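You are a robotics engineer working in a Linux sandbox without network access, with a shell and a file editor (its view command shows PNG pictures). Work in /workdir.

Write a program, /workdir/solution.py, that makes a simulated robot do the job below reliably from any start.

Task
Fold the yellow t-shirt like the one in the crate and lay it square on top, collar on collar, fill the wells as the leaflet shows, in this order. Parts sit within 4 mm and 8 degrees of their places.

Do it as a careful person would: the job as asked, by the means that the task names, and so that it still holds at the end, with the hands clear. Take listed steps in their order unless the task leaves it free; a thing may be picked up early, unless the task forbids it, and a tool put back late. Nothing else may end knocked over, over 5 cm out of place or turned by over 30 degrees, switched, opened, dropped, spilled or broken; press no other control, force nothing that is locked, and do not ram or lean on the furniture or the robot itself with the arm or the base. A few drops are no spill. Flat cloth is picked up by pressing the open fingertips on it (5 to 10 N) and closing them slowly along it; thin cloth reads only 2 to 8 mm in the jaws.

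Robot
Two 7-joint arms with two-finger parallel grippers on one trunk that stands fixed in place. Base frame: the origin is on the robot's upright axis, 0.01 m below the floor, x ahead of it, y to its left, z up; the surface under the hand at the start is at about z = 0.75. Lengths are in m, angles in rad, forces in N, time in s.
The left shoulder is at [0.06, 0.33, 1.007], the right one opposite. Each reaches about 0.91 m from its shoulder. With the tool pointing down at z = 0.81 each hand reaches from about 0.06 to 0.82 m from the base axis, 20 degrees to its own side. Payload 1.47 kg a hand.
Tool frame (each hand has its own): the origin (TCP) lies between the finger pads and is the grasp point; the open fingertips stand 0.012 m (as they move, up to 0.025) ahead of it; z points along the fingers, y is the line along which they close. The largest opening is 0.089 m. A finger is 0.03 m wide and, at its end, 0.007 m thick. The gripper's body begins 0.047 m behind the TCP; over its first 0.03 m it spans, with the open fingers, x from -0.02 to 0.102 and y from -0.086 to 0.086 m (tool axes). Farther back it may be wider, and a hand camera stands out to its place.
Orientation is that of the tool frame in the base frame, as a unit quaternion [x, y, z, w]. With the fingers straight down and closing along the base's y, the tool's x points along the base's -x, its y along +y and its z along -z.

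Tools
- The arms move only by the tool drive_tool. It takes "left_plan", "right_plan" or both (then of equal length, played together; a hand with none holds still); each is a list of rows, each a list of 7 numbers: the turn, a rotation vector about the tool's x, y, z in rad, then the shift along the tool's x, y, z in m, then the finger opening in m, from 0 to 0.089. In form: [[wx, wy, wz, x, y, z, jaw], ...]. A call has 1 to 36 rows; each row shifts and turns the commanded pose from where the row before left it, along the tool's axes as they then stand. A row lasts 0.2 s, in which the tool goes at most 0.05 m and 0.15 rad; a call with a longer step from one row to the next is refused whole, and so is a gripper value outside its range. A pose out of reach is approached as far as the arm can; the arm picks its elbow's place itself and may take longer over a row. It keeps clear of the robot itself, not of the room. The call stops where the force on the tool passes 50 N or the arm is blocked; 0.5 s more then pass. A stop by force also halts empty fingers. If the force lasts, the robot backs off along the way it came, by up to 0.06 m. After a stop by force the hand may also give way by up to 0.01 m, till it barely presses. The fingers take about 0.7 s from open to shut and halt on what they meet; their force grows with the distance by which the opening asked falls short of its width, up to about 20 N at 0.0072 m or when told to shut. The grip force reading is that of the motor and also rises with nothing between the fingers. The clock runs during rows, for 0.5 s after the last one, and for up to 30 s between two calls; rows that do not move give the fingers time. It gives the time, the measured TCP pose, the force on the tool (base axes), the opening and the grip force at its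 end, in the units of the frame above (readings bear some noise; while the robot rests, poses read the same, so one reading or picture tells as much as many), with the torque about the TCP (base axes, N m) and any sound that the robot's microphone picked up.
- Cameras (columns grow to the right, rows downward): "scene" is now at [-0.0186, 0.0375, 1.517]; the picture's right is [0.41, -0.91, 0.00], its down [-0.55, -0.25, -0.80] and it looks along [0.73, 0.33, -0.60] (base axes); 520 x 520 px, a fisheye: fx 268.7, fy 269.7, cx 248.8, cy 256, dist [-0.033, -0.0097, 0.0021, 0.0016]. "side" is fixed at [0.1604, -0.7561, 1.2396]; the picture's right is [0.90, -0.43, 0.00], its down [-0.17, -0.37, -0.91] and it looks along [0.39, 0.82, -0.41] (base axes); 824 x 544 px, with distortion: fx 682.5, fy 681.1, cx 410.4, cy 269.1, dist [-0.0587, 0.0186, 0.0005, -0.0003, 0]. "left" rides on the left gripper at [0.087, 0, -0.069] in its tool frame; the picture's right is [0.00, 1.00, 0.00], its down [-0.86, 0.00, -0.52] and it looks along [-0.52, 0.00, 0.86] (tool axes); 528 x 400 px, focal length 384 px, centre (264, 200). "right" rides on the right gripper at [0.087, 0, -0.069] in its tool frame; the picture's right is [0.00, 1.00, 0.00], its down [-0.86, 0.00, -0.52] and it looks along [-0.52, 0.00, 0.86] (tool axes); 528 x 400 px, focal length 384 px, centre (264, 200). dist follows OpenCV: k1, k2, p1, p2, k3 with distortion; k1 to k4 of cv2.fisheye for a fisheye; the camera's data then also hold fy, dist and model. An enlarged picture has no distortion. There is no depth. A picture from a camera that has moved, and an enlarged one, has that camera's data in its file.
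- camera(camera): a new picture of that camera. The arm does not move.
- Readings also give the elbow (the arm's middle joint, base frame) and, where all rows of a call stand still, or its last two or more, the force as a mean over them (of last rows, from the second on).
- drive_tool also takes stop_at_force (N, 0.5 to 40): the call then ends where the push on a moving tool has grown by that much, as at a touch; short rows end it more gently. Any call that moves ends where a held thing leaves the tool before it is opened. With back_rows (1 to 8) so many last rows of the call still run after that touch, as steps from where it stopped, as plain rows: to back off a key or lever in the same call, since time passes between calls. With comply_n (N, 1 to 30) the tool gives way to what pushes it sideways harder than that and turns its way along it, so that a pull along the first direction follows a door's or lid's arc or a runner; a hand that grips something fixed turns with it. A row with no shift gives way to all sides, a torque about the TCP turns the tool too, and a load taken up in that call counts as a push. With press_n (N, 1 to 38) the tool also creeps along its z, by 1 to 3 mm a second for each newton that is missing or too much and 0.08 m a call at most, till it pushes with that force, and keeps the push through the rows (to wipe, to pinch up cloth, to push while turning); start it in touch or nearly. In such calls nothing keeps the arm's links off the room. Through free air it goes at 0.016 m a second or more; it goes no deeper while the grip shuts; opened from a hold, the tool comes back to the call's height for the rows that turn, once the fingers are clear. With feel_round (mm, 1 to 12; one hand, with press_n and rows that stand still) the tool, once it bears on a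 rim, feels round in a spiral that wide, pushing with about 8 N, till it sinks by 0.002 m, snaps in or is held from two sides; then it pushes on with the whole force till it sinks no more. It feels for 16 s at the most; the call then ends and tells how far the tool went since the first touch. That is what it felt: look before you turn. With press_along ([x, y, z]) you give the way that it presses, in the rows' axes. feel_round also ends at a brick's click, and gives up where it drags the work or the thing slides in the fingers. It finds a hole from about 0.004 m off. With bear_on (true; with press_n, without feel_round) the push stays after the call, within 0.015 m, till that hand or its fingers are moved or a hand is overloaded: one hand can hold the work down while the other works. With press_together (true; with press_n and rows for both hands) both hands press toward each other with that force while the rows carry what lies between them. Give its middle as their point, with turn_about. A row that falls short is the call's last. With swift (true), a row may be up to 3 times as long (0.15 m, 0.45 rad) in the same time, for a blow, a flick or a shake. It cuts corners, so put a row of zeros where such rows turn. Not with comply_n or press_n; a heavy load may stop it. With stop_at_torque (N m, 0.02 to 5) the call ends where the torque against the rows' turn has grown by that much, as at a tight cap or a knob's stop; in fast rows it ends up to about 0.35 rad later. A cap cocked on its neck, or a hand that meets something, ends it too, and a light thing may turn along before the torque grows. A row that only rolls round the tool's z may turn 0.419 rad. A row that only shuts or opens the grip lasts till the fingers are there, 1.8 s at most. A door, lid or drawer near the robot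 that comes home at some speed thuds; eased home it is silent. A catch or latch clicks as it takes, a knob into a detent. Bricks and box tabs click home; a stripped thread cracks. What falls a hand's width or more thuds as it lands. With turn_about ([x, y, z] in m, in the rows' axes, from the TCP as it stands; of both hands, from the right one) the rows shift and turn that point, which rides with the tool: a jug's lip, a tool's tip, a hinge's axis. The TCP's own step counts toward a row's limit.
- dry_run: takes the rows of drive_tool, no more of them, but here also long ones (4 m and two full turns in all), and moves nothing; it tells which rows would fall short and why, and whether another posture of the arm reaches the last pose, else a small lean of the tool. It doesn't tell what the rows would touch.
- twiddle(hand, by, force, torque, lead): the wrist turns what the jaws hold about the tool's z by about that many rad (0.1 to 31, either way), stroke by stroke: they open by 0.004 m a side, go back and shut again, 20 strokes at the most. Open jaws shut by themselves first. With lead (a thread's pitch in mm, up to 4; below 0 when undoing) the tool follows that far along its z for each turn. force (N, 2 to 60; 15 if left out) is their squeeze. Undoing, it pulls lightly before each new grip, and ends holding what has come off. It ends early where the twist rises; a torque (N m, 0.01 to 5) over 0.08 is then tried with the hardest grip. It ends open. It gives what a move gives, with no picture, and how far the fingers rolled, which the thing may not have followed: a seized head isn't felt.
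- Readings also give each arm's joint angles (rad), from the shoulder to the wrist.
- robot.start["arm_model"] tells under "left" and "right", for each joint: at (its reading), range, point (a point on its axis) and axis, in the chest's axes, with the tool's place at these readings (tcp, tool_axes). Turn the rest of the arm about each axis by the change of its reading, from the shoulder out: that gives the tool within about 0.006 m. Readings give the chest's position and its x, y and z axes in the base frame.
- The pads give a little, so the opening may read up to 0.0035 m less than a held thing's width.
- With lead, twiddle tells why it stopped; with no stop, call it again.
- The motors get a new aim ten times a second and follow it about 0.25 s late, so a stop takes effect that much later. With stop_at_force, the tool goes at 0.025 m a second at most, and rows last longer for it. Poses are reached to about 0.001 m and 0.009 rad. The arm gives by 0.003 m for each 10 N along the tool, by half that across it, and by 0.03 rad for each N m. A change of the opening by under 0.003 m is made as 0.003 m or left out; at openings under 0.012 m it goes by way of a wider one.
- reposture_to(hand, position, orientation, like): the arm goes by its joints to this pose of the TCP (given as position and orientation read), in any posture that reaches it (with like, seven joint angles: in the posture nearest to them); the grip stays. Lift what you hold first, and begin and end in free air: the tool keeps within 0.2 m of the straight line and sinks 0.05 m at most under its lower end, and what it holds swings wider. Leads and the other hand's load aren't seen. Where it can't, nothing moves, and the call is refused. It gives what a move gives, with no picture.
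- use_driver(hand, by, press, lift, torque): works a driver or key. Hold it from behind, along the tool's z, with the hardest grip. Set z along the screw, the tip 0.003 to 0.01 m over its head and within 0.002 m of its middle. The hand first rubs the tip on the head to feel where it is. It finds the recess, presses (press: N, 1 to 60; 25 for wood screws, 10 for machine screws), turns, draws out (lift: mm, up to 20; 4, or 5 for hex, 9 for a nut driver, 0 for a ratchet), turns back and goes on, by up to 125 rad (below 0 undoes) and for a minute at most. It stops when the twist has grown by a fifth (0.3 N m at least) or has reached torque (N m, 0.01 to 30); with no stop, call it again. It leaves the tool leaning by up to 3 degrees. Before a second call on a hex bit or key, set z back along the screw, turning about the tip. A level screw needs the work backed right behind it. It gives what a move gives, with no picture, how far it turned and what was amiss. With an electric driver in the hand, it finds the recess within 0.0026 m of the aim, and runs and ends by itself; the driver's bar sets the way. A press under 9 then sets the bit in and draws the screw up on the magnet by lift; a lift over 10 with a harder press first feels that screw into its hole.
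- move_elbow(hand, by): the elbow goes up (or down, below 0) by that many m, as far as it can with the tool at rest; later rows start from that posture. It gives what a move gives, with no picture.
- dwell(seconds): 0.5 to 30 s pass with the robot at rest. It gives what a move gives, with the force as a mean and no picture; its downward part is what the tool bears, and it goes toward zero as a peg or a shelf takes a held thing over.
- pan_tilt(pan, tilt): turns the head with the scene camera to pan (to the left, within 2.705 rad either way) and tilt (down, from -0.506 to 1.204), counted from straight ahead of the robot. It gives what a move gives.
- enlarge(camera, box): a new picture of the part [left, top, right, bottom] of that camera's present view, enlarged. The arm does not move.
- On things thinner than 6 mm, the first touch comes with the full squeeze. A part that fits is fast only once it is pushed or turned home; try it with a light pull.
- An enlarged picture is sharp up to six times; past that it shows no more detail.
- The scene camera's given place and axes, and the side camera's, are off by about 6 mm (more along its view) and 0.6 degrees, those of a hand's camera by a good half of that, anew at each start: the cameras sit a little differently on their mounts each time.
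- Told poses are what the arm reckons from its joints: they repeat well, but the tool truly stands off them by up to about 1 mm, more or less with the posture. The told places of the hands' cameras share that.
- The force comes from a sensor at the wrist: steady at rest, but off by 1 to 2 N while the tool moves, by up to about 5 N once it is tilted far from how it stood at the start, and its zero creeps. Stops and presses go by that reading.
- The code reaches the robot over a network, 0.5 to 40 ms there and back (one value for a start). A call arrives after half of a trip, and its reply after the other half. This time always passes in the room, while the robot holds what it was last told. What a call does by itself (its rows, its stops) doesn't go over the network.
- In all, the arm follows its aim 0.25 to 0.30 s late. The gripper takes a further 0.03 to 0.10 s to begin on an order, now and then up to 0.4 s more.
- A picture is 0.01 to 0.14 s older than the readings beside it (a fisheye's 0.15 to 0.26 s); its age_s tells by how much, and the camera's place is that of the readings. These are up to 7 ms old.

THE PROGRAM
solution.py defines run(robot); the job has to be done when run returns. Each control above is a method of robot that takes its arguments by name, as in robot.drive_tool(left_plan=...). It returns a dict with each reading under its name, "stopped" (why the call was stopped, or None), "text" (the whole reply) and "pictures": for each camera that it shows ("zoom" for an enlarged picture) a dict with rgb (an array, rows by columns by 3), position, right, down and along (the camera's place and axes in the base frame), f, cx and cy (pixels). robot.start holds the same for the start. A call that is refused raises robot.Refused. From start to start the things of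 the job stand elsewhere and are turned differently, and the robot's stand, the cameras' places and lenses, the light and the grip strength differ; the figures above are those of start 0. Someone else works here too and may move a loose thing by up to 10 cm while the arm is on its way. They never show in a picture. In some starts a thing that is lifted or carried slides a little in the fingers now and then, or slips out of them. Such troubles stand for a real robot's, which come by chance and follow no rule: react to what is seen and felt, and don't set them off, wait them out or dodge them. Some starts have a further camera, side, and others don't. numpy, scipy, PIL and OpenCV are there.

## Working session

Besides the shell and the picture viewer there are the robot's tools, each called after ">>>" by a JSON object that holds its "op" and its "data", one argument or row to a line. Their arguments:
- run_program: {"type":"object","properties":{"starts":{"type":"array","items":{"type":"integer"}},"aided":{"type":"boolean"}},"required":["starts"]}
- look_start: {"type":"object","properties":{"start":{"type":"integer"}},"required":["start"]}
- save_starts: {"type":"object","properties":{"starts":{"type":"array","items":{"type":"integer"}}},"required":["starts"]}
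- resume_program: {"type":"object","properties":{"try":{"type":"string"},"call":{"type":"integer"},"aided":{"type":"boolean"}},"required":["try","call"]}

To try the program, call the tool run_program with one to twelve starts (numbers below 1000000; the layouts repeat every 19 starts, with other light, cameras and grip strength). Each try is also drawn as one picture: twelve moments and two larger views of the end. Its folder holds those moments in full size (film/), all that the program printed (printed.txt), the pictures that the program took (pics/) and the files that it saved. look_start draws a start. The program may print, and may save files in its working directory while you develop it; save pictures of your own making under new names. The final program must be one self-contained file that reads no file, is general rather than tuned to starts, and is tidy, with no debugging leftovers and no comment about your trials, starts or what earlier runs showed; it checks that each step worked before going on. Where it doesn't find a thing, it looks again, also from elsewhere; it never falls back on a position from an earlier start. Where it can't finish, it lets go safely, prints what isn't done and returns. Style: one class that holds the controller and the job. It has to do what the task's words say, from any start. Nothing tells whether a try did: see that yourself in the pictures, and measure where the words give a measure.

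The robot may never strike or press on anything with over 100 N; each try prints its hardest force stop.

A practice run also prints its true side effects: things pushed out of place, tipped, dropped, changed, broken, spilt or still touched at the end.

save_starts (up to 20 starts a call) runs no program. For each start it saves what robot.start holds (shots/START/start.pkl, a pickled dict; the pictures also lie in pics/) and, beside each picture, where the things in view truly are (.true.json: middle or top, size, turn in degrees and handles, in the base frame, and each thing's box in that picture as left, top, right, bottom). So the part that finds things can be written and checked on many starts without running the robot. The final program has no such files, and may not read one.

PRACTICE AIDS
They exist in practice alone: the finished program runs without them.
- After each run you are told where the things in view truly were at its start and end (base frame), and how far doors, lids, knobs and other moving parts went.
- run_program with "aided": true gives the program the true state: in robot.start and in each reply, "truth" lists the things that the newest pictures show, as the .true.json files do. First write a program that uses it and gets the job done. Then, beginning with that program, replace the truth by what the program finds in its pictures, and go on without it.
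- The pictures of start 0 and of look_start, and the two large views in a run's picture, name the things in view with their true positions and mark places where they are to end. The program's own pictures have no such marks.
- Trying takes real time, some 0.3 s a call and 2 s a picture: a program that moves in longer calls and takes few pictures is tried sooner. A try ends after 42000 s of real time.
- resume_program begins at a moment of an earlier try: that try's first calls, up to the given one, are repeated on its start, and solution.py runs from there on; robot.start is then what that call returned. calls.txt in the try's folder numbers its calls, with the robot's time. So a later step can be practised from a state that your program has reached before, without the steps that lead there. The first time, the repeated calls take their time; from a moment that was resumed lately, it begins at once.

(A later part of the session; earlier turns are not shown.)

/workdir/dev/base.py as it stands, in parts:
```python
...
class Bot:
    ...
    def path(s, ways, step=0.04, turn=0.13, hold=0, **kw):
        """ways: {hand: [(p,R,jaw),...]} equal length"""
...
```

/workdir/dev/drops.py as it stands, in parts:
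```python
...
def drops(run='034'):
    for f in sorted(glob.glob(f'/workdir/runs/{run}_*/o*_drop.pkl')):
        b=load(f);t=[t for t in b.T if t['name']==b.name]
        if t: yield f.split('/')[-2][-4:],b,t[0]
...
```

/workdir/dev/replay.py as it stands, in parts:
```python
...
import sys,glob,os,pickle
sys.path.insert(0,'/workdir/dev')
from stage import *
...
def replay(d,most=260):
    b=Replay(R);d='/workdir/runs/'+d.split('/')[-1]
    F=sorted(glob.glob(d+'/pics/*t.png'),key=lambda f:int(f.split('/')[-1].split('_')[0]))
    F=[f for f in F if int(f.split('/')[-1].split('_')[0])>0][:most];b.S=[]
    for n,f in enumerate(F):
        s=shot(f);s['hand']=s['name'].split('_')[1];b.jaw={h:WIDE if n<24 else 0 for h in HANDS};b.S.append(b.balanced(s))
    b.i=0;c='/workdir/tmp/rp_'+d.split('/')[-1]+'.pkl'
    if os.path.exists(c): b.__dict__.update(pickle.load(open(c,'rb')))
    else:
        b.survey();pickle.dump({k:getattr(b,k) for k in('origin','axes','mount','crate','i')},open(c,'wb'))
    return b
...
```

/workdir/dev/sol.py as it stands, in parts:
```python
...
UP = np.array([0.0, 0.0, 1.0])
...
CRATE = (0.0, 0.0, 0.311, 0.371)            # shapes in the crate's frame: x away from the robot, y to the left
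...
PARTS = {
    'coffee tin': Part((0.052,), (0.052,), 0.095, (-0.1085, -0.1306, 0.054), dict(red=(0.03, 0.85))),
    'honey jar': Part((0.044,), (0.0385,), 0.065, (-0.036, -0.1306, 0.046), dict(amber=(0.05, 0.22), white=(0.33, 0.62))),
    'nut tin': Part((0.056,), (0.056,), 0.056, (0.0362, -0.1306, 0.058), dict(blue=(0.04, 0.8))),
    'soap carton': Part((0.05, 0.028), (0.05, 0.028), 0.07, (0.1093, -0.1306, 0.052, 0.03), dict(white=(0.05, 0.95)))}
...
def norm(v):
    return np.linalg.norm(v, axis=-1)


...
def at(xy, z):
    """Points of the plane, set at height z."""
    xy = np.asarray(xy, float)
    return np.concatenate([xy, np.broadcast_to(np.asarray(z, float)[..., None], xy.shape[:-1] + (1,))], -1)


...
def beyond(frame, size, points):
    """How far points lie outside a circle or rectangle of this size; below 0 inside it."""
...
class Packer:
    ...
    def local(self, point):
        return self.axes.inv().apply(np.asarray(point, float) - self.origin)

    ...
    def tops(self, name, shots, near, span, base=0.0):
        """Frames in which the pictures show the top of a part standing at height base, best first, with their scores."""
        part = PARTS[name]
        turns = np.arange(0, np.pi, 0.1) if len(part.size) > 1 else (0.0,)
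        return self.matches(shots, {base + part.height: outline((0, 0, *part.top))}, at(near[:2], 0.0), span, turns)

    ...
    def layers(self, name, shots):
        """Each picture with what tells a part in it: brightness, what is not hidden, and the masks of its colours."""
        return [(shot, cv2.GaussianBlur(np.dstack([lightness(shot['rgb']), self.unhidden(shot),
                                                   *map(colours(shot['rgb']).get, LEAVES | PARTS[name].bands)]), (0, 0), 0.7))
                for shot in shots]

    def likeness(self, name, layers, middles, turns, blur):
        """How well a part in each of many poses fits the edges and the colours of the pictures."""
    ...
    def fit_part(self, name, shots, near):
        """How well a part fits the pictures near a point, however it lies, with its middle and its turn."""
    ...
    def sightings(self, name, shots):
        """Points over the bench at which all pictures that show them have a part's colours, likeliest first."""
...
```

View /workdir/tmp/a.png

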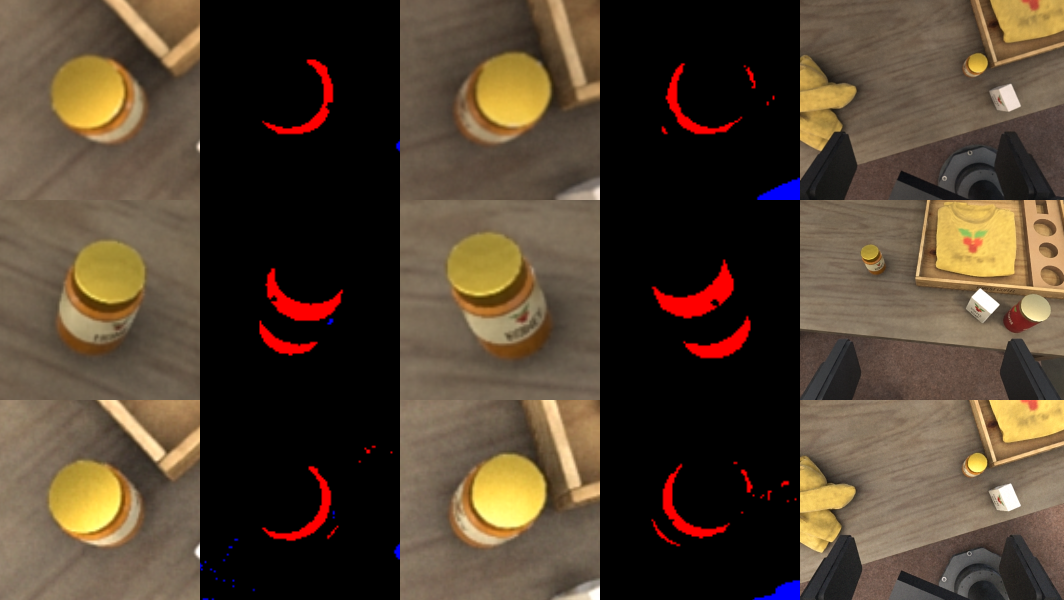

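```bash
cd /workdir && cat > tmp/k10.py <<'E'
import sys
sys.path.insert(0,'/workdir/dev')
from replay import *
import sol,drops as dr
old=sol.colours
def colours(rgb):
    t=old(rgb);r,g,b=np.moveaxis(rgb.astype(np.float32)+4,-1,0)
    t['amber2']=t['amber']
    t['cream']=(g>0.84*r)&(b>0.6*r)&(b<1.1*r)&(g>np.minimum(1.1*cv2.blur(g,(151,151)),240))
    t['cream2']=(g>0.85*r)&(b>0.6*r)&(b<0.92*g)
    return t
sol.colours=colours
for m in list(sys.modules.values()):
    if getattr(m,'colours',None) is old: m.colours=colours
N='honey jar';P0=PARTS[N]
V=[P0.bands,dict(amber=(0.05,0.22),cream=(0.33,0.62)),dict(amber=(0.05,0.22),cream2=(0.33,0.62)),dict(amber=(0.7,0.8),cream=(0.33,0.62)),dict(amber=(0.05,0.22),amber2=(0.7,0.8),cream=(0.33,0.62)),dict(amber=(0.05,0.22),amber2=(0.7,0.8),cream2=(0.33,0.62))]
def setv(v):
    for m in list(sys.modules.values()):
        if isinstance(getattr(m,'__dict__',{}).get('PARTS'),dict): m.PARTS[N]=P0._replace(bands=v)
def one(d):
    cv2.setNumThreads(1)
    b=replay(d,32);i=b.i+2+('/065' in d);sh=b.S[i:i+4];barred=[(b.crate,CRATE[2:]),(np.array([-1.0,0,0]),(2.,3.))]
    T=(t for t in b.tops(N,sh,[0.16,-0.15],(0.2,0.45)) if all(beyond(*s,t[0][:2])>0 for s in barred))
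    fr,sc=map(np.array,zip(*islice(T,12)));out=[]
    for v in V:
        setv(v);lk=sc*b.likeness(N,b.layers(N,sh),at(fr[:,:2],0.0325),Rotation.from_rotvec(fr[:,2:]*UP),0.003)
        out.append((lk[0],lk[norm(fr[:,:2]-fr[0,:2])>0.04].max(initial=0)))
    return d[-4:],sc[0],out
D=[x for x in dr.drops() if x[1].name==N]
def two(i):
    cv2.setNumThreads(1)
    s,b,t=D[i];c=b.local(t['centre']);out=[s,t['tilt']]
    for v in V:
        setv(v);pl=list(islice(b.sightings(N,b.shots),4));k=[norm(p-c)<0.035 for p in pl]
        sc,m,R=b.fit_part(N,b.shots,b.fit_part(N,b.shots,c+[0.008,-0.006,0.005])[1]);fa=max(b.fit_part(N,b.shots,p)[0] for p in [p for p in pl if norm(p-c)>0.06][:1]+[c+[0.07,0.04,0]])
        out+=['|%.2f %.0fmm %3.0f f%.3f s%s'%(sc,1000*norm(m-c),np.degrees(np.arccos(R.apply(UP)[2])),fa,k.index(True) if any(k) else '-')]
    return out
from multiprocessing import Pool
with Pool(2) as p:
    for o in p.imap(two,range(len(D))):print(*o,flush=True)
    Rs=p.map(one,[d for q in '065,064,063,062,061,060,052'.split(',') for d in sorted(glob.glob('/workdir/runs/%s_*'%q))],1)
A=np.array([r[2] for r in Rs]);print('top min',sorted((round(float(r[1]),2),r[0]) for r in Rs)[:3])
for k in range(len(V)): print(k,'low',[(Rs[i][0],round(float(A[i,k,0]),3)) for i in np.argsort(A[:,k,0])[:4]],'med %.3f'%np.median(A[:,k,0]),'false',[(Rs[i][0],round(float(A[i,k,1]),3)) for i in np.argsort(-A[:,k,1])[:3]])
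E
timeout 575 python tmp/k10.py 2>&1 | tail -20
```

```text
1000 50 |0.31 2mm  49 f0.022 s0 |0.34 2mm  49 f0.026 s0 |0.35 2mm  50 f0.026 s0 |0.28 2mm  50 f0.033 s0 |0.30 2mm  50 f0.031 s0 |0.30 2mm  51 f0.031 s0
1001 69 |0.31 2mm  71 f0.031 s0 |0.31 2mm  71 f0.032 s0 |0.32 2mm  72 f0.030 s0 |0.27 3mm 104 f0.036 s0 |0.27 3mm  71 f0.023 s0 |0.27 2mm  72 f0.021 s0
1002 3 |0.18 1mm   3 f0.020 s1 |0.22 1mm   4 f0.036 s0 |0.25 1mm   3 f0.101 s0 |0.21 3mm   5 f0.049 s0 |0.20 2mm   5 f0.030 s0 |0.21 1mm   4 f0.037 s1
1007 64 |0.29 2mm  60 f0.087 s0 |0.31 2mm  59 f0.067 s0 |0.23 2mm  59 f0.068 s0 |0.26 2mm 113 f0.069 s0 |0.24 4mm 108 f0.038 s0 |0.21 3mm 109 f0.044 s0
1009 90 |0.38 2mm  90 f0.047 s0 |0.39 2mm  91 f0.044 s0 |0.33 2mm  91 f0.191 s0 |0.32 2mm  91 f0.116 s0 |0.35 2mm  91 f0.047 s0 |0.30 3mm  91 f0.124 s0
1014 90 |0.20 2mm  86 f0.076 s0 |0.20 1mm  86 f0.198 s0 |0.13 2mm  86 f0.034 s0 |0.20 2mm  91 f0.204 s0 |0.16 2mm  86 f0.155 s0 |0.11 2mm  86 f0.110 s0
1017 90 |0.36 1mm  90 f0.356 s0 |0.36 2mm  91 f0.359 s0 |0.15 1mm  87 f0.012 s0 |0.29 1mm  89 f0.293 s0 |0.29 2mm  91 f0.017 s0 |0.16 1mm  91 f0.007 s0
top min [(0.59, '3000'), (0.6, '3056'), (0.61, '3025')]
0 low [('7129', 0.013), ('7053', 0.029), ('3063', 0.033), ('7015', 0.034)] med 0.082 false [('3052', 0.012), ('3033', 0.01), ('3055', 0.01)]
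1 low [('7053', 0.045), ('3010', 0.054), ('7129', 0.054), ('3067', 0.09)] med 0.186 false [('7053', 0.011), ('3052', 0.01), ('3055', 0.01)]
2 low [('7053', 0.051), ('7129', 0.052), ('3010', 0.071), ('3067', 0.091)] med 0.197 false [('7053', 0.011), ('3036', 0.011), ('3055', 0.011)]
3 low [('7034', 0.081), ('3000', 0.083), ('3065', 0.088), ('3025', 0.088)] med 0.169 false [('3052', 0.011), ('7053', 0.011), ('3036', 0.011)]
4 low [('7053', 0.056), ('3010', 0.06), ('7129', 0.068), ('7034', 0.073)] med 0.163 false [('7053', 0.007), ('3052', 0.006), ('3036', 0.006)]
5 low [('7053', 0.061), ('7129', 0.066), ('3010', 0.073), ('7034', 0.08)] med 0.169 false [('7053', 0.007), ('3036', 0.007), ('3052', 0.006)]
```

```bash
cd /workdir && ls src dev && cat mk.sh && grep -n "honey" src/*.py | head -30 && cat src/05_util.py | sed -n 1,140p
```

```text
dev:
__pycache__
base.py
cam.py
cm.py
cmpk.py
collar.py
crate.py
d1.py
d10.py
d11.py
d12.py
d2.py
d3.py
d4.py
d5.py
d6.py
d7.py
d8.py
d9.py
drops.py
e1.py
e10.py
e11.py
e12.py
e13.py
e2.py
e3.py
e4.py
e5.py
e6.py
e7.py
e8.py
e9.py
ed.py
end.py
fan.py
fin.py
geo.py
half.py
hm.py
hooks.py
insp.py
keys.py
lay.py
lib2.py
lib3.py
map.sh
meas.py
mont.py
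off.py
ol.py
pairs.py
pick.py
plan.py
raw.py
ref.py
replay.py
rounds.py
seq.py
show.py
soap.py
sol.py
stage.py
stands.py
stock.py
strip.py
sum.sh
sun.py
sun2.py
tail.py
trio.py
truth.py
w.sh
z.py

src:
00_head.py
05_util.py
06_shapes.py
10_motion.py
20_see.py
22_cal.py
24_fit.py
30_parts.py
40_clothsee.py
45_cloth.py
60_job.py
cd /workdir; cat src/[0-9]*.py > dev/sol.py; cat dev/sol.py "$@" > solution.py; python3 -c "import solution"
src/00_head.py:35:    'honey jar': Part((0.044,), (0.0385,), 0.065, (-0.036, -0.1306, 0.046), dict(amber=(0.05, 0.22), white=(0.33, 0.62))),


def unit(v):
    v = np.asarray(v, float)
    return v / max(np.linalg.norm(v), 1e-9)


def norm(v):
    return np.linalg.norm(v, axis=-1)


def heading(v):
    return float(np.arctan2(v[1], v[0]))


def ray(angle):
    return np.stack([np.cos(angle), np.sin(angle)], -1)


def wrap(angle, period=2 * np.pi):
    return (angle + period / 2) % period - period / 2


def at(xy, z):
    """Points of the plane, set at height z."""
    xy = np.asarray(xy, float)
    return np.concatenate([xy, np.broadcast_to(np.asarray(z, float)[..., None], xy.shape[:-1] + (1,))], -1)


def outward(frame, points):
    """Points given in a plane frame (x, y, turn), in the frame around it."""
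    c, s = ray(frame[2])
    return np.asarray(points, float) @ np.array([[c, s], [-s, c]]) + frame[:2]


def inward(frame, points):
    c, s = ray(frame[2])
    return (np.asarray(points, float) - frame[:2]) @ np.array([[c, -s], [s, c]])


def tilt(lean, toward):
    """The turn that swings something pointing down toward the given heading."""
    return Rotation.from_rotvec(lean * np.array([np.sin(toward), -np.cos(toward), 0.0]))


def tool(yaw, lean=0.0):
    """Fingers down with the camera side toward yaw, then swung that way by lean."""
    return tilt(lean, yaw) * Rotation.from_euler('xz', [np.pi, yaw])


def grid(low, high, cell):
    """Points of a rectangle of the plane, as an array of x by y by 2."""
    return np.stack(np.meshgrid(*[np.arange(a, b, cell) for a, b in zip(low, high)], indexing='ij'), -1)


def disc(radius):
    return cv2.getStructuringElement(cv2.MORPH_ELLIPSE, (2 * radius + 1,) * 2)


def blobs(mask):
    """The connected pieces of a mask, largest first."""
    count, labels, stats, _ = cv2.connectedComponentsWithStats(mask.astype(np.uint8))
    return [labels == i for i in sorted(range(1, count), key=lambda i: -stats[i, cv2.CC_STAT_AREA])[:12]]


def lightness(rgb):
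    """Levels on a scale on which edges count alike in the shade and in the sun, where the camera flattens them."""
    rgb = rgb.astype(np.float32)
    return np.log(rgb / (1 - 0.6 * (rgb / 255) ** 4) + 25)


def colours(rgb):
    """Masks of the colours that matter here. In the sun, yellow is clipped in red and green;
    white is what is paler than its surroundings."""
    r, g, b = np.moveaxis(rgb.astype(np.float32) + 4, -1, 0)
    clipped = (g > 220) & (g > 0.97 * r)
    yellow = (b < 0.68 * g + 1.5 * np.maximum(g - 0.88 * r, 0)) & (g > 0.72 * r) & (g < 1.06 * r) & (g > 35)
    return dict(yellow=yellow | (clipped & (b < 0.94 * g)),
                glare=clipped & (b >= 0.94 * g),
                red=(r > 1.45 * g) & (r > 1.45 * b) & (g < 1.3 * b) & (r > 35),
                amber=(b < 0.58 * g) & (g < 0.76 * r) & (r > 50),
                green=(g > 1.06 * r) & (g > 1.2 * b) & (g > 35),
                blue=(b > 1.3 * r) & (b > 1.1 * g) & (b > 25),
                white=(b > 0.76 * r) & (b < 1.3 * r) & (b > np.minimum(1.15 * cv2.blur(b, (151, 151)), 240)))
```

```bash
cd /workdir && cat src/60_job.py && cat dev/ed.py
```

```text
    # ------------------------------------------------------------------ the job

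    def withdraw(self):
        """Put down whatever is still held, open the hands and take them out of the way."""
        laden = [h for h in HANDS if h in self.holding and self.width(h) > self.jaw[h] + 0.0006][:1]
        for h in sorted(set(HANDS) - self.parked - set(laden), key=lambda h: -self.pose(h)[0][2]):
            self.release(h, 0.014)
            self.park(h)
        for h in laden:
            tips = self.fingertips(h)
            if self.jaw[h] == 0 and (tips[2] > 0.03 or tips[0] < 0):
                self.lay_aside(h)
            self.holding.discard(h)
            self.go(h, self.shifted(h, -UP * max(0.0, self.fingertips(h)[2] - 0.02)), stop_at_force=3, slack=np.inf)
            self.release(h, 0.014)
            self.park(h)

    def persist(self, step, *arguments, tries=4):
        """Do a step; where it goes wrong, withdraw, look at everything anew and try it again."""
        vain_searches = 0
        for attempt in range(tries):
            try:
                if attempt:
                    mishaps = [self.pose(h)[0][:2] for h in set(HANDS) - self.parked]
                    self.withdraw()
                    if self.line is not None:
                        self.locate_crate()
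                        self.take_stock(mishaps)
                return step(*arguments)
            except (RuntimeError, self.robot.Refused) as trouble:
                vain_searches = vain_searches + 1 if 'nowhere in sight' in str(trouble) else 0
                if attempt == tries - 1 or vain_searches == 3:
                    raise
                print('Trying again:', trouble)
                self.trouble()

    def plan_bench(self):
        """Choose where to spread and halve the shirt, and where to have the crate meanwhile, for both hands to reach.
        The berths are the crate's frames along its track: to be filled, as found, out of the way, and to take the shirt."""
        def slid(x, y):
            return at(outward(self.crate, [x, y]), self.crate[2])

        def cost(plan):
            x, y, line = plan
            short = [self.distance(h, outward(slid(x, y), [0.122, PILE[1] + SIDE[h] * 0.075])) - 0.89 for h in HANDS]
            short += [self.distance('right', (self.draw_depth(line) + 0.41, line - 0.075)) - 0.845, 5 * (wall + y + 0.169 - line)]
            return 20 * np.maximum(short, 0).sum() + 0.1 * (y != aside) + 0.3 * (y + abs(line - self.line)) + 0.2 * (x < 0) - 2 * x

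        wall, shifts = self.crate[1] + CRATE[3] / 2, np.arange(0, -0.255, -0.01)
        far = np.array([self.distance('right', (0.25, wall + shift + 0.22)) for shift in shifts])
        aside = 0.0 if far[0] < 0.89 else shifts[np.argmin(abs(far - 0.84))]
        self.line = np.clip(self.shoulder('left')[1] - 0.13, wall + aside + 0.31, wall + aside + (0.31 if aside else 0.4))
        x, y, self.fold_line = min(product(np.arange(0, -0.21, -0.04), aside + np.arange(0, 0.27, 0.02),
                                           self.line + np.arange(-0.14, 0.11, 0.02)), key=cost)
        last = self.well('soap carton')
        nearer = -0.03 * (self.distance(self.nearer(last), last) > 0.81)
        self.berths = dict(fill=slid(nearer, 0), home=slid(0, 0), aside=slid(0, aside), bend=slid(0, y), load=slid(x, y))
        self.note('PLAN', aside, x, y, self.line, self.fold_line, cost((x, y, self.fold_line)))

    def make_room(self):
        """Move aside the parts that are in the way, and the crate if need be."""
        self.observe((0.22, self.berths['home'][1] + 0.6))
        if not self.parts:
            self.take_stock()
        for name in sorted(self.parts, key=lambda name: self.parts[name][1]):
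            if self.intrusion(name, self.parts[name][:2]) > 0:
                self.move_part(name, self.free_spot(name, self.parts[name][:2]))
        self.slide_crate(self.berths['aside'])

    def pack_shirt(self):
        if not self.folded:
            if norm(self.crate[:2] - self.berths['aside'][:2]) > 0.025 or self.cloth is None:
                self.fetch_shirt()
                self.bring_crate(self.berths['aside'])
            self.fold_sides(self.unfold())
            self.fold_in_half()
            self.draw_packet_near()
        self.bring_crate(self.berths['load'])
        self.lay_on_pile()
        self.check_pile()
        self.done.append('shirt')

    def bring_crate(self, berth):
        """Slide the crate to a berth, going along the bench only at the depth at which it was found."""
        self.locate_crate()
        home = self.berths['home']
        ys = [inward(home, frame[:2])[1] for frame in (self.crate, berth)]
        for y in ys if abs(ys[0] - ys[1]) > 0.02 else ():
            self.persist(self.slide_crate, at(outward(home, [0, y]), home[2]))
        self.persist(self.slide_crate, berth)

    def return_crate(self):
        if self.berths and norm(self.crate[:2] - self.berths['home'][:2]) > 0.038:
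            self.bring_crate(self.berths['fill'])

    def fill_wells(self):
        for name in PARTS:
            if name not in self.done:
                self.move_part(name)
                self.done.append(name)
                self.parts[name] = self.well(name)
                if not self.sits(name):
                    raise RuntimeError('the %s does not sit in its well' % name)

    def work(self):
        self.persist(self.survey, tries=3)
        self.plan_bench()
        self.persist(self.make_room, tries=8)
        self.persist(self.pack_shirt, tries=self.V.get('tries', 4))
        self.bring_crate(self.berths['fill'])
        self.persist(self.fill_wells, tries=14)

    def run(self):
        for step in self.work, self.withdraw, self.return_crate, self.withdraw:
            try:
                step()
            except (RuntimeError, self.robot.Refused) as trouble:
                print('Stopped:', trouble)
        missing = [name for name in ('shirt', *PARTS) if name not in self.done]
        print('Not packed: ' + ', '.join(missing) if missing else 'The crate is packed.')
def sub(f,*pairs):
    s=open('/workdir/'+f).read()
    for a,b in pairs:
        assert a in s,(f,a)
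        s=s.replace(a,b)
    open('/workdir/'+f,'w').write(s)
def put(f,a,b,new):
    s=open('/workdir/'+f).read();i=s.index(a);j=s.index(b,i+1) if b else len(s)
    open('/workdir/'+f,'w').write(s[:i]+new+s[j:])
```

```bash
cd /workdir && cat src/00_head.py && cat src/20_see.py
```

```text
"""Pack a gift crate: fold a t-shirt onto the one in the crate, then stand four parts in their wells."""
from collections import namedtuple
from itertools import chain, cycle, islice, pairwise, product

import cv2
import numpy as np
from scipy.ndimage import binary_fill_holes, maximum_filter1d
from scipy.optimize import least_squares, minimize
from scipy.spatial.transform import Rotation

HANDS = ('left', 'right')
SIDE = dict(left=1, right=-1)
OUTWARD = dict(left=np.pi / 2, right=-np.pi / 2)     # headings of the tools with their cameras apart
UP = np.array([0.0, 0.0, 1.0])
FAR, LEFT = np.eye(2)
WIDE = 0.089                                # largest opening of the jaws
LENS = np.array([0.087, 0.0, -0.069])       # hand camera in the tool frame
LENS_TILT = 0.543                           # lean of the tool at which its camera looks straight down
WRIST = 0.247                               # from the wrist to the TCP
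WRIST_REACH = 0.632                         # usable distance from shoulder to wrist

CRATE = (0.0, 0.0, 0.311, 0.371)            # shapes in the crate's frame: x away from the robot, y to the left
CRATE_INSIDE = (0.0, 0.0, 0.295, 0.355)
RIM, STRIP, FLOOR = 0.036, 0.027, 0.008     # heights of the crate's rim, the top of its wells and its floor
PILE, PILE_TOP = (-0.003, 0.05, 0.244, 0.215), 0.029
HEM = 0.470                                 # depth on the bench at which the spread shirt has its hem
CELL = 0.002                                # grid on which cloth is mapped
BERRIES = 150                               # cells that the red of the shirt's print covers at least
PRINT = (-0.028, 0.0)                       # where that red lies on a folded shirt, from its middle

# In the leaflet's order: footprint, outline of the top, height, the well, and bands of colour by shares of the height.
Part = namedtuple('Part', 'size top height well bands')
PARTS = {
    'coffee tin': Part((0.052,), (0.052,), 0.095, (-0.1085, -0.1306, 0.054), dict(red=(0.03, 0.85))),
    'honey jar': Part((0.044,), (0.0385,), 0.065, (-0.036, -0.1306, 0.046), dict(amber=(0.05, 0.22), white=(0.33, 0.62))),
    'nut tin': Part((0.056,), (0.056,), 0.056, (0.0362, -0.1306, 0.058), dict(blue=(0.04, 0.8))),
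    'soap carton': Part((0.05, 0.028), (0.05, 0.028), 0.07, (0.1093, -0.1306, 0.052, 0.03), dict(white=(0.05, 0.95)))}
LEAVES = dict(green=(0.68, 0.82))           # the band of their labels' leaves, which tells top from bottom

# The left half of the shirt's outline when it lies flat, from the middle of its hem, with the collar toward the robot.
SHIRT = np.array([(0, 0), (0, 0.175), (-0.283, 0.17), (-0.27, 0.207), (-0.36, 0.265), (-0.472, 0.053), (-0.458, 0)])



    # ------------------------------------------------------------------ finding the bench, the crate and the parts

    def find_crate(self, shots, guess, span, turn, cell):
        levels = {RIM: outline(CRATE, CRATE_INSIDE), STRIP: outline(*(part.well for part in PARTS.values()))}
        return next(self.matches(shots, levels, guess, span, np.arange(-turn, turn + 1e-6, 8 * cell), cell))

    def search(self):
        """Look round with both hands until the crate shows. Gives its rough frame."""
        for h, bearings in (('right', (0.3, -0.3)), ('left', (-0.4, 0.1)), ('right', (0.8, -0.9)), ('left', (0.7, -0.9))):
            for bearing in bearings:
                middle = self.shoulder(h)[:2] + 0.64 * ray(bearing)
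                frame, score = self.find_crate([self.look(h, middle, 0.64, slant=0.3)], at(middle, 0.0), 0.35, 1.1, 0.003)
                if 0.17 < score < 0.4:
                    frame, score = self.find_crate([self.look(h, frame[:2], 0.6, slant=0.2)], frame, 0.1, 0.3, 0.003)
                if score > 0.3:
                    return frame
            self.park(h)
        raise RuntimeError('the crate is nowhere in sight')

    def find_front_edge(self, shots):
        """A frame on the bench's front edge, with x across it."""
        along = np.arange(-0.45, 0.45, 0.003)
        line = np.stack([0 * along, along], -1), 0 * along
        return next(self.matches(shots, {0.0: line}, np.zeros(3), (0.07, 0.002), np.arange(-0.1, 0.1, 0.004), 0.002))

    def rebase(self, frame, z=0.0):
        self.origin = self.origin + self.axes.apply(at(frame[:2], z))
        self.axes = self.axes * Rotation.from_euler('z', frame[2])

    def survey(self):
        """Find the crate, calibrate both hand cameras and set the bench frame."""
        self.park(*HANDS)
        crate = self.search()
        self.rebase(at(outward(crate, [-0.28, CRATE[3] / 2]), crate[2]))
        self.park(*HANDS)
        shots, heights = [], []
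        for h in HANDS:
            aim = np.array([0.16, np.clip(self.shoulder(h)[1], -0.27, 0.3)])
            views = [self.look(h, aim + offset, *view) for offset, *view in (
                ((0, 0), 0.58, 0, 0), ((0, 0.13), 0.45, 1.4, 0.1), ((0, 0), 0.3, 1.4, 0),
                ((0.1, 0), 0.45, 0, 0.45), ((0, 0), 0.3, -1.4, 0), ((0, -0.13), 0.45, -1.4, 0.1))]
            heights.append(self.calibrate(h, views, aim))
            shots += views
            self.park(h)
        self.rebase(np.zeros(3), min(np.mean(heights), min(heights) + 0.0015))
        edge, score = self.find_front_edge(shots)
        if score < 0.25:
            raise RuntimeError("the bench's edge does not show")
        self.rebase(edge)
        self.crate = np.array([0.28, -CRATE[3] / 2, 0.0])
        self.locate_crate()

    def locate_crate(self):
        h = self.nearer(self.crate)
        for turn, span in ((0.0, 0.12), (0.7, 0.3), (-0.7, 0.3)):
            shot = self.look(h, self.crate[:2] - [0.03, 0], 0.55, turn)
            frame, score = self.find_crate([shot], self.crate, span, 0.5, 0.003)
            if score > 0.25:
                self.crate = self.find_crate([shot], frame, 0.012, 0.024, 0.001)[0]
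                return
        raise RuntimeError('the crate is no longer in sight')

    def take_stock(self, mishaps=()):
        """See which parts sit in their wells, find the others, and stand up again any that has fallen."""
        self.done = [name for name in self.done if name not in PARTS or self.sits(name)]
        self.parts = {name: self.well(name) for name in PARTS if name in self.done}
        barred, self.ruled_out = [(self.crate, CRATE[2:])] + [(frame, (0.03,)) for frame in self.ruled_out], []
        barred.append((np.array([-1.0, 0.0, 0.0]), (2.0, 3.0)))     # in front of the bench
        hints = {name: [] for name in PARTS}
        for x, ys in ((0.1, (-0.45, -0.25, -0.05, 0.15)), (0.32, (-0.52, -0.36, -0.2, -0.04)), (0.14, (0.15, 0.4, 0.65)),
                      (0.04, (-0.55, -0.35, -0.15, 0.05))):
            if len(self.parts) < len(PARTS):
                shots = [self.look(self.nearer((x, y)), (x, y), 0.45, slant=0.4) for y in ys]
                for name in set(PARTS) - set(self.parts):
                    frame, sure = self.find_standing(name, shots, [x + 0.06, np.mean(ys)], (0.2, np.ptp(ys) / 2 + 0.15), barred)
                    hints[name].append(at(frame[:2], PARTS[name].height / 2))
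                    if sure:
                        self.parts[name] = frame
        for name in PARTS:
            if name not in self.parts:
                self.recover(name, *self.find_fallen(name, mishaps, hints[name]))

    def find_fallen(self, name, mishaps, hints):
        """Look for a part's colours, first where things went wrong, then closely at what shows them, and last at the hints.
        Gives the part's middle and its turn."""
        fits, enough = [(0.0,)], 0.09 if len(PARTS[name].size) == 1 else 0.18
        spots = [*mishaps, (0.2, -0.36), (0.2, -0.1), (0.2, 0.2), (0.2, 0.5)]
        for places in chain((self.sightings(name, self.look_around(at(xy, RIM), 0.45)) for xy in spots), [hints]):
            for place in islice(places, 4):
                views = self.look_around(place, 0.31)
                score, middle, turn = self.fit_part(name, views, self.fit_part(name, views, place)[1])
                self.note('FALLEN', name, place, score, middle, turn.apply(UP))
                if all(beyond(frame, size, middle[:2]) > 0 or middle[2] > top for frame, size, top in self.standing()):
                    fits.append((score, middle, turn))
                if fits[-1][0] > enough + 0.11:
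                    break
            score, *pose = max(fits, key=lambda fit: fit[0])
            if score > enough:
                return pose
        raise RuntimeError('the %s is nowhere in sight' % name)
```

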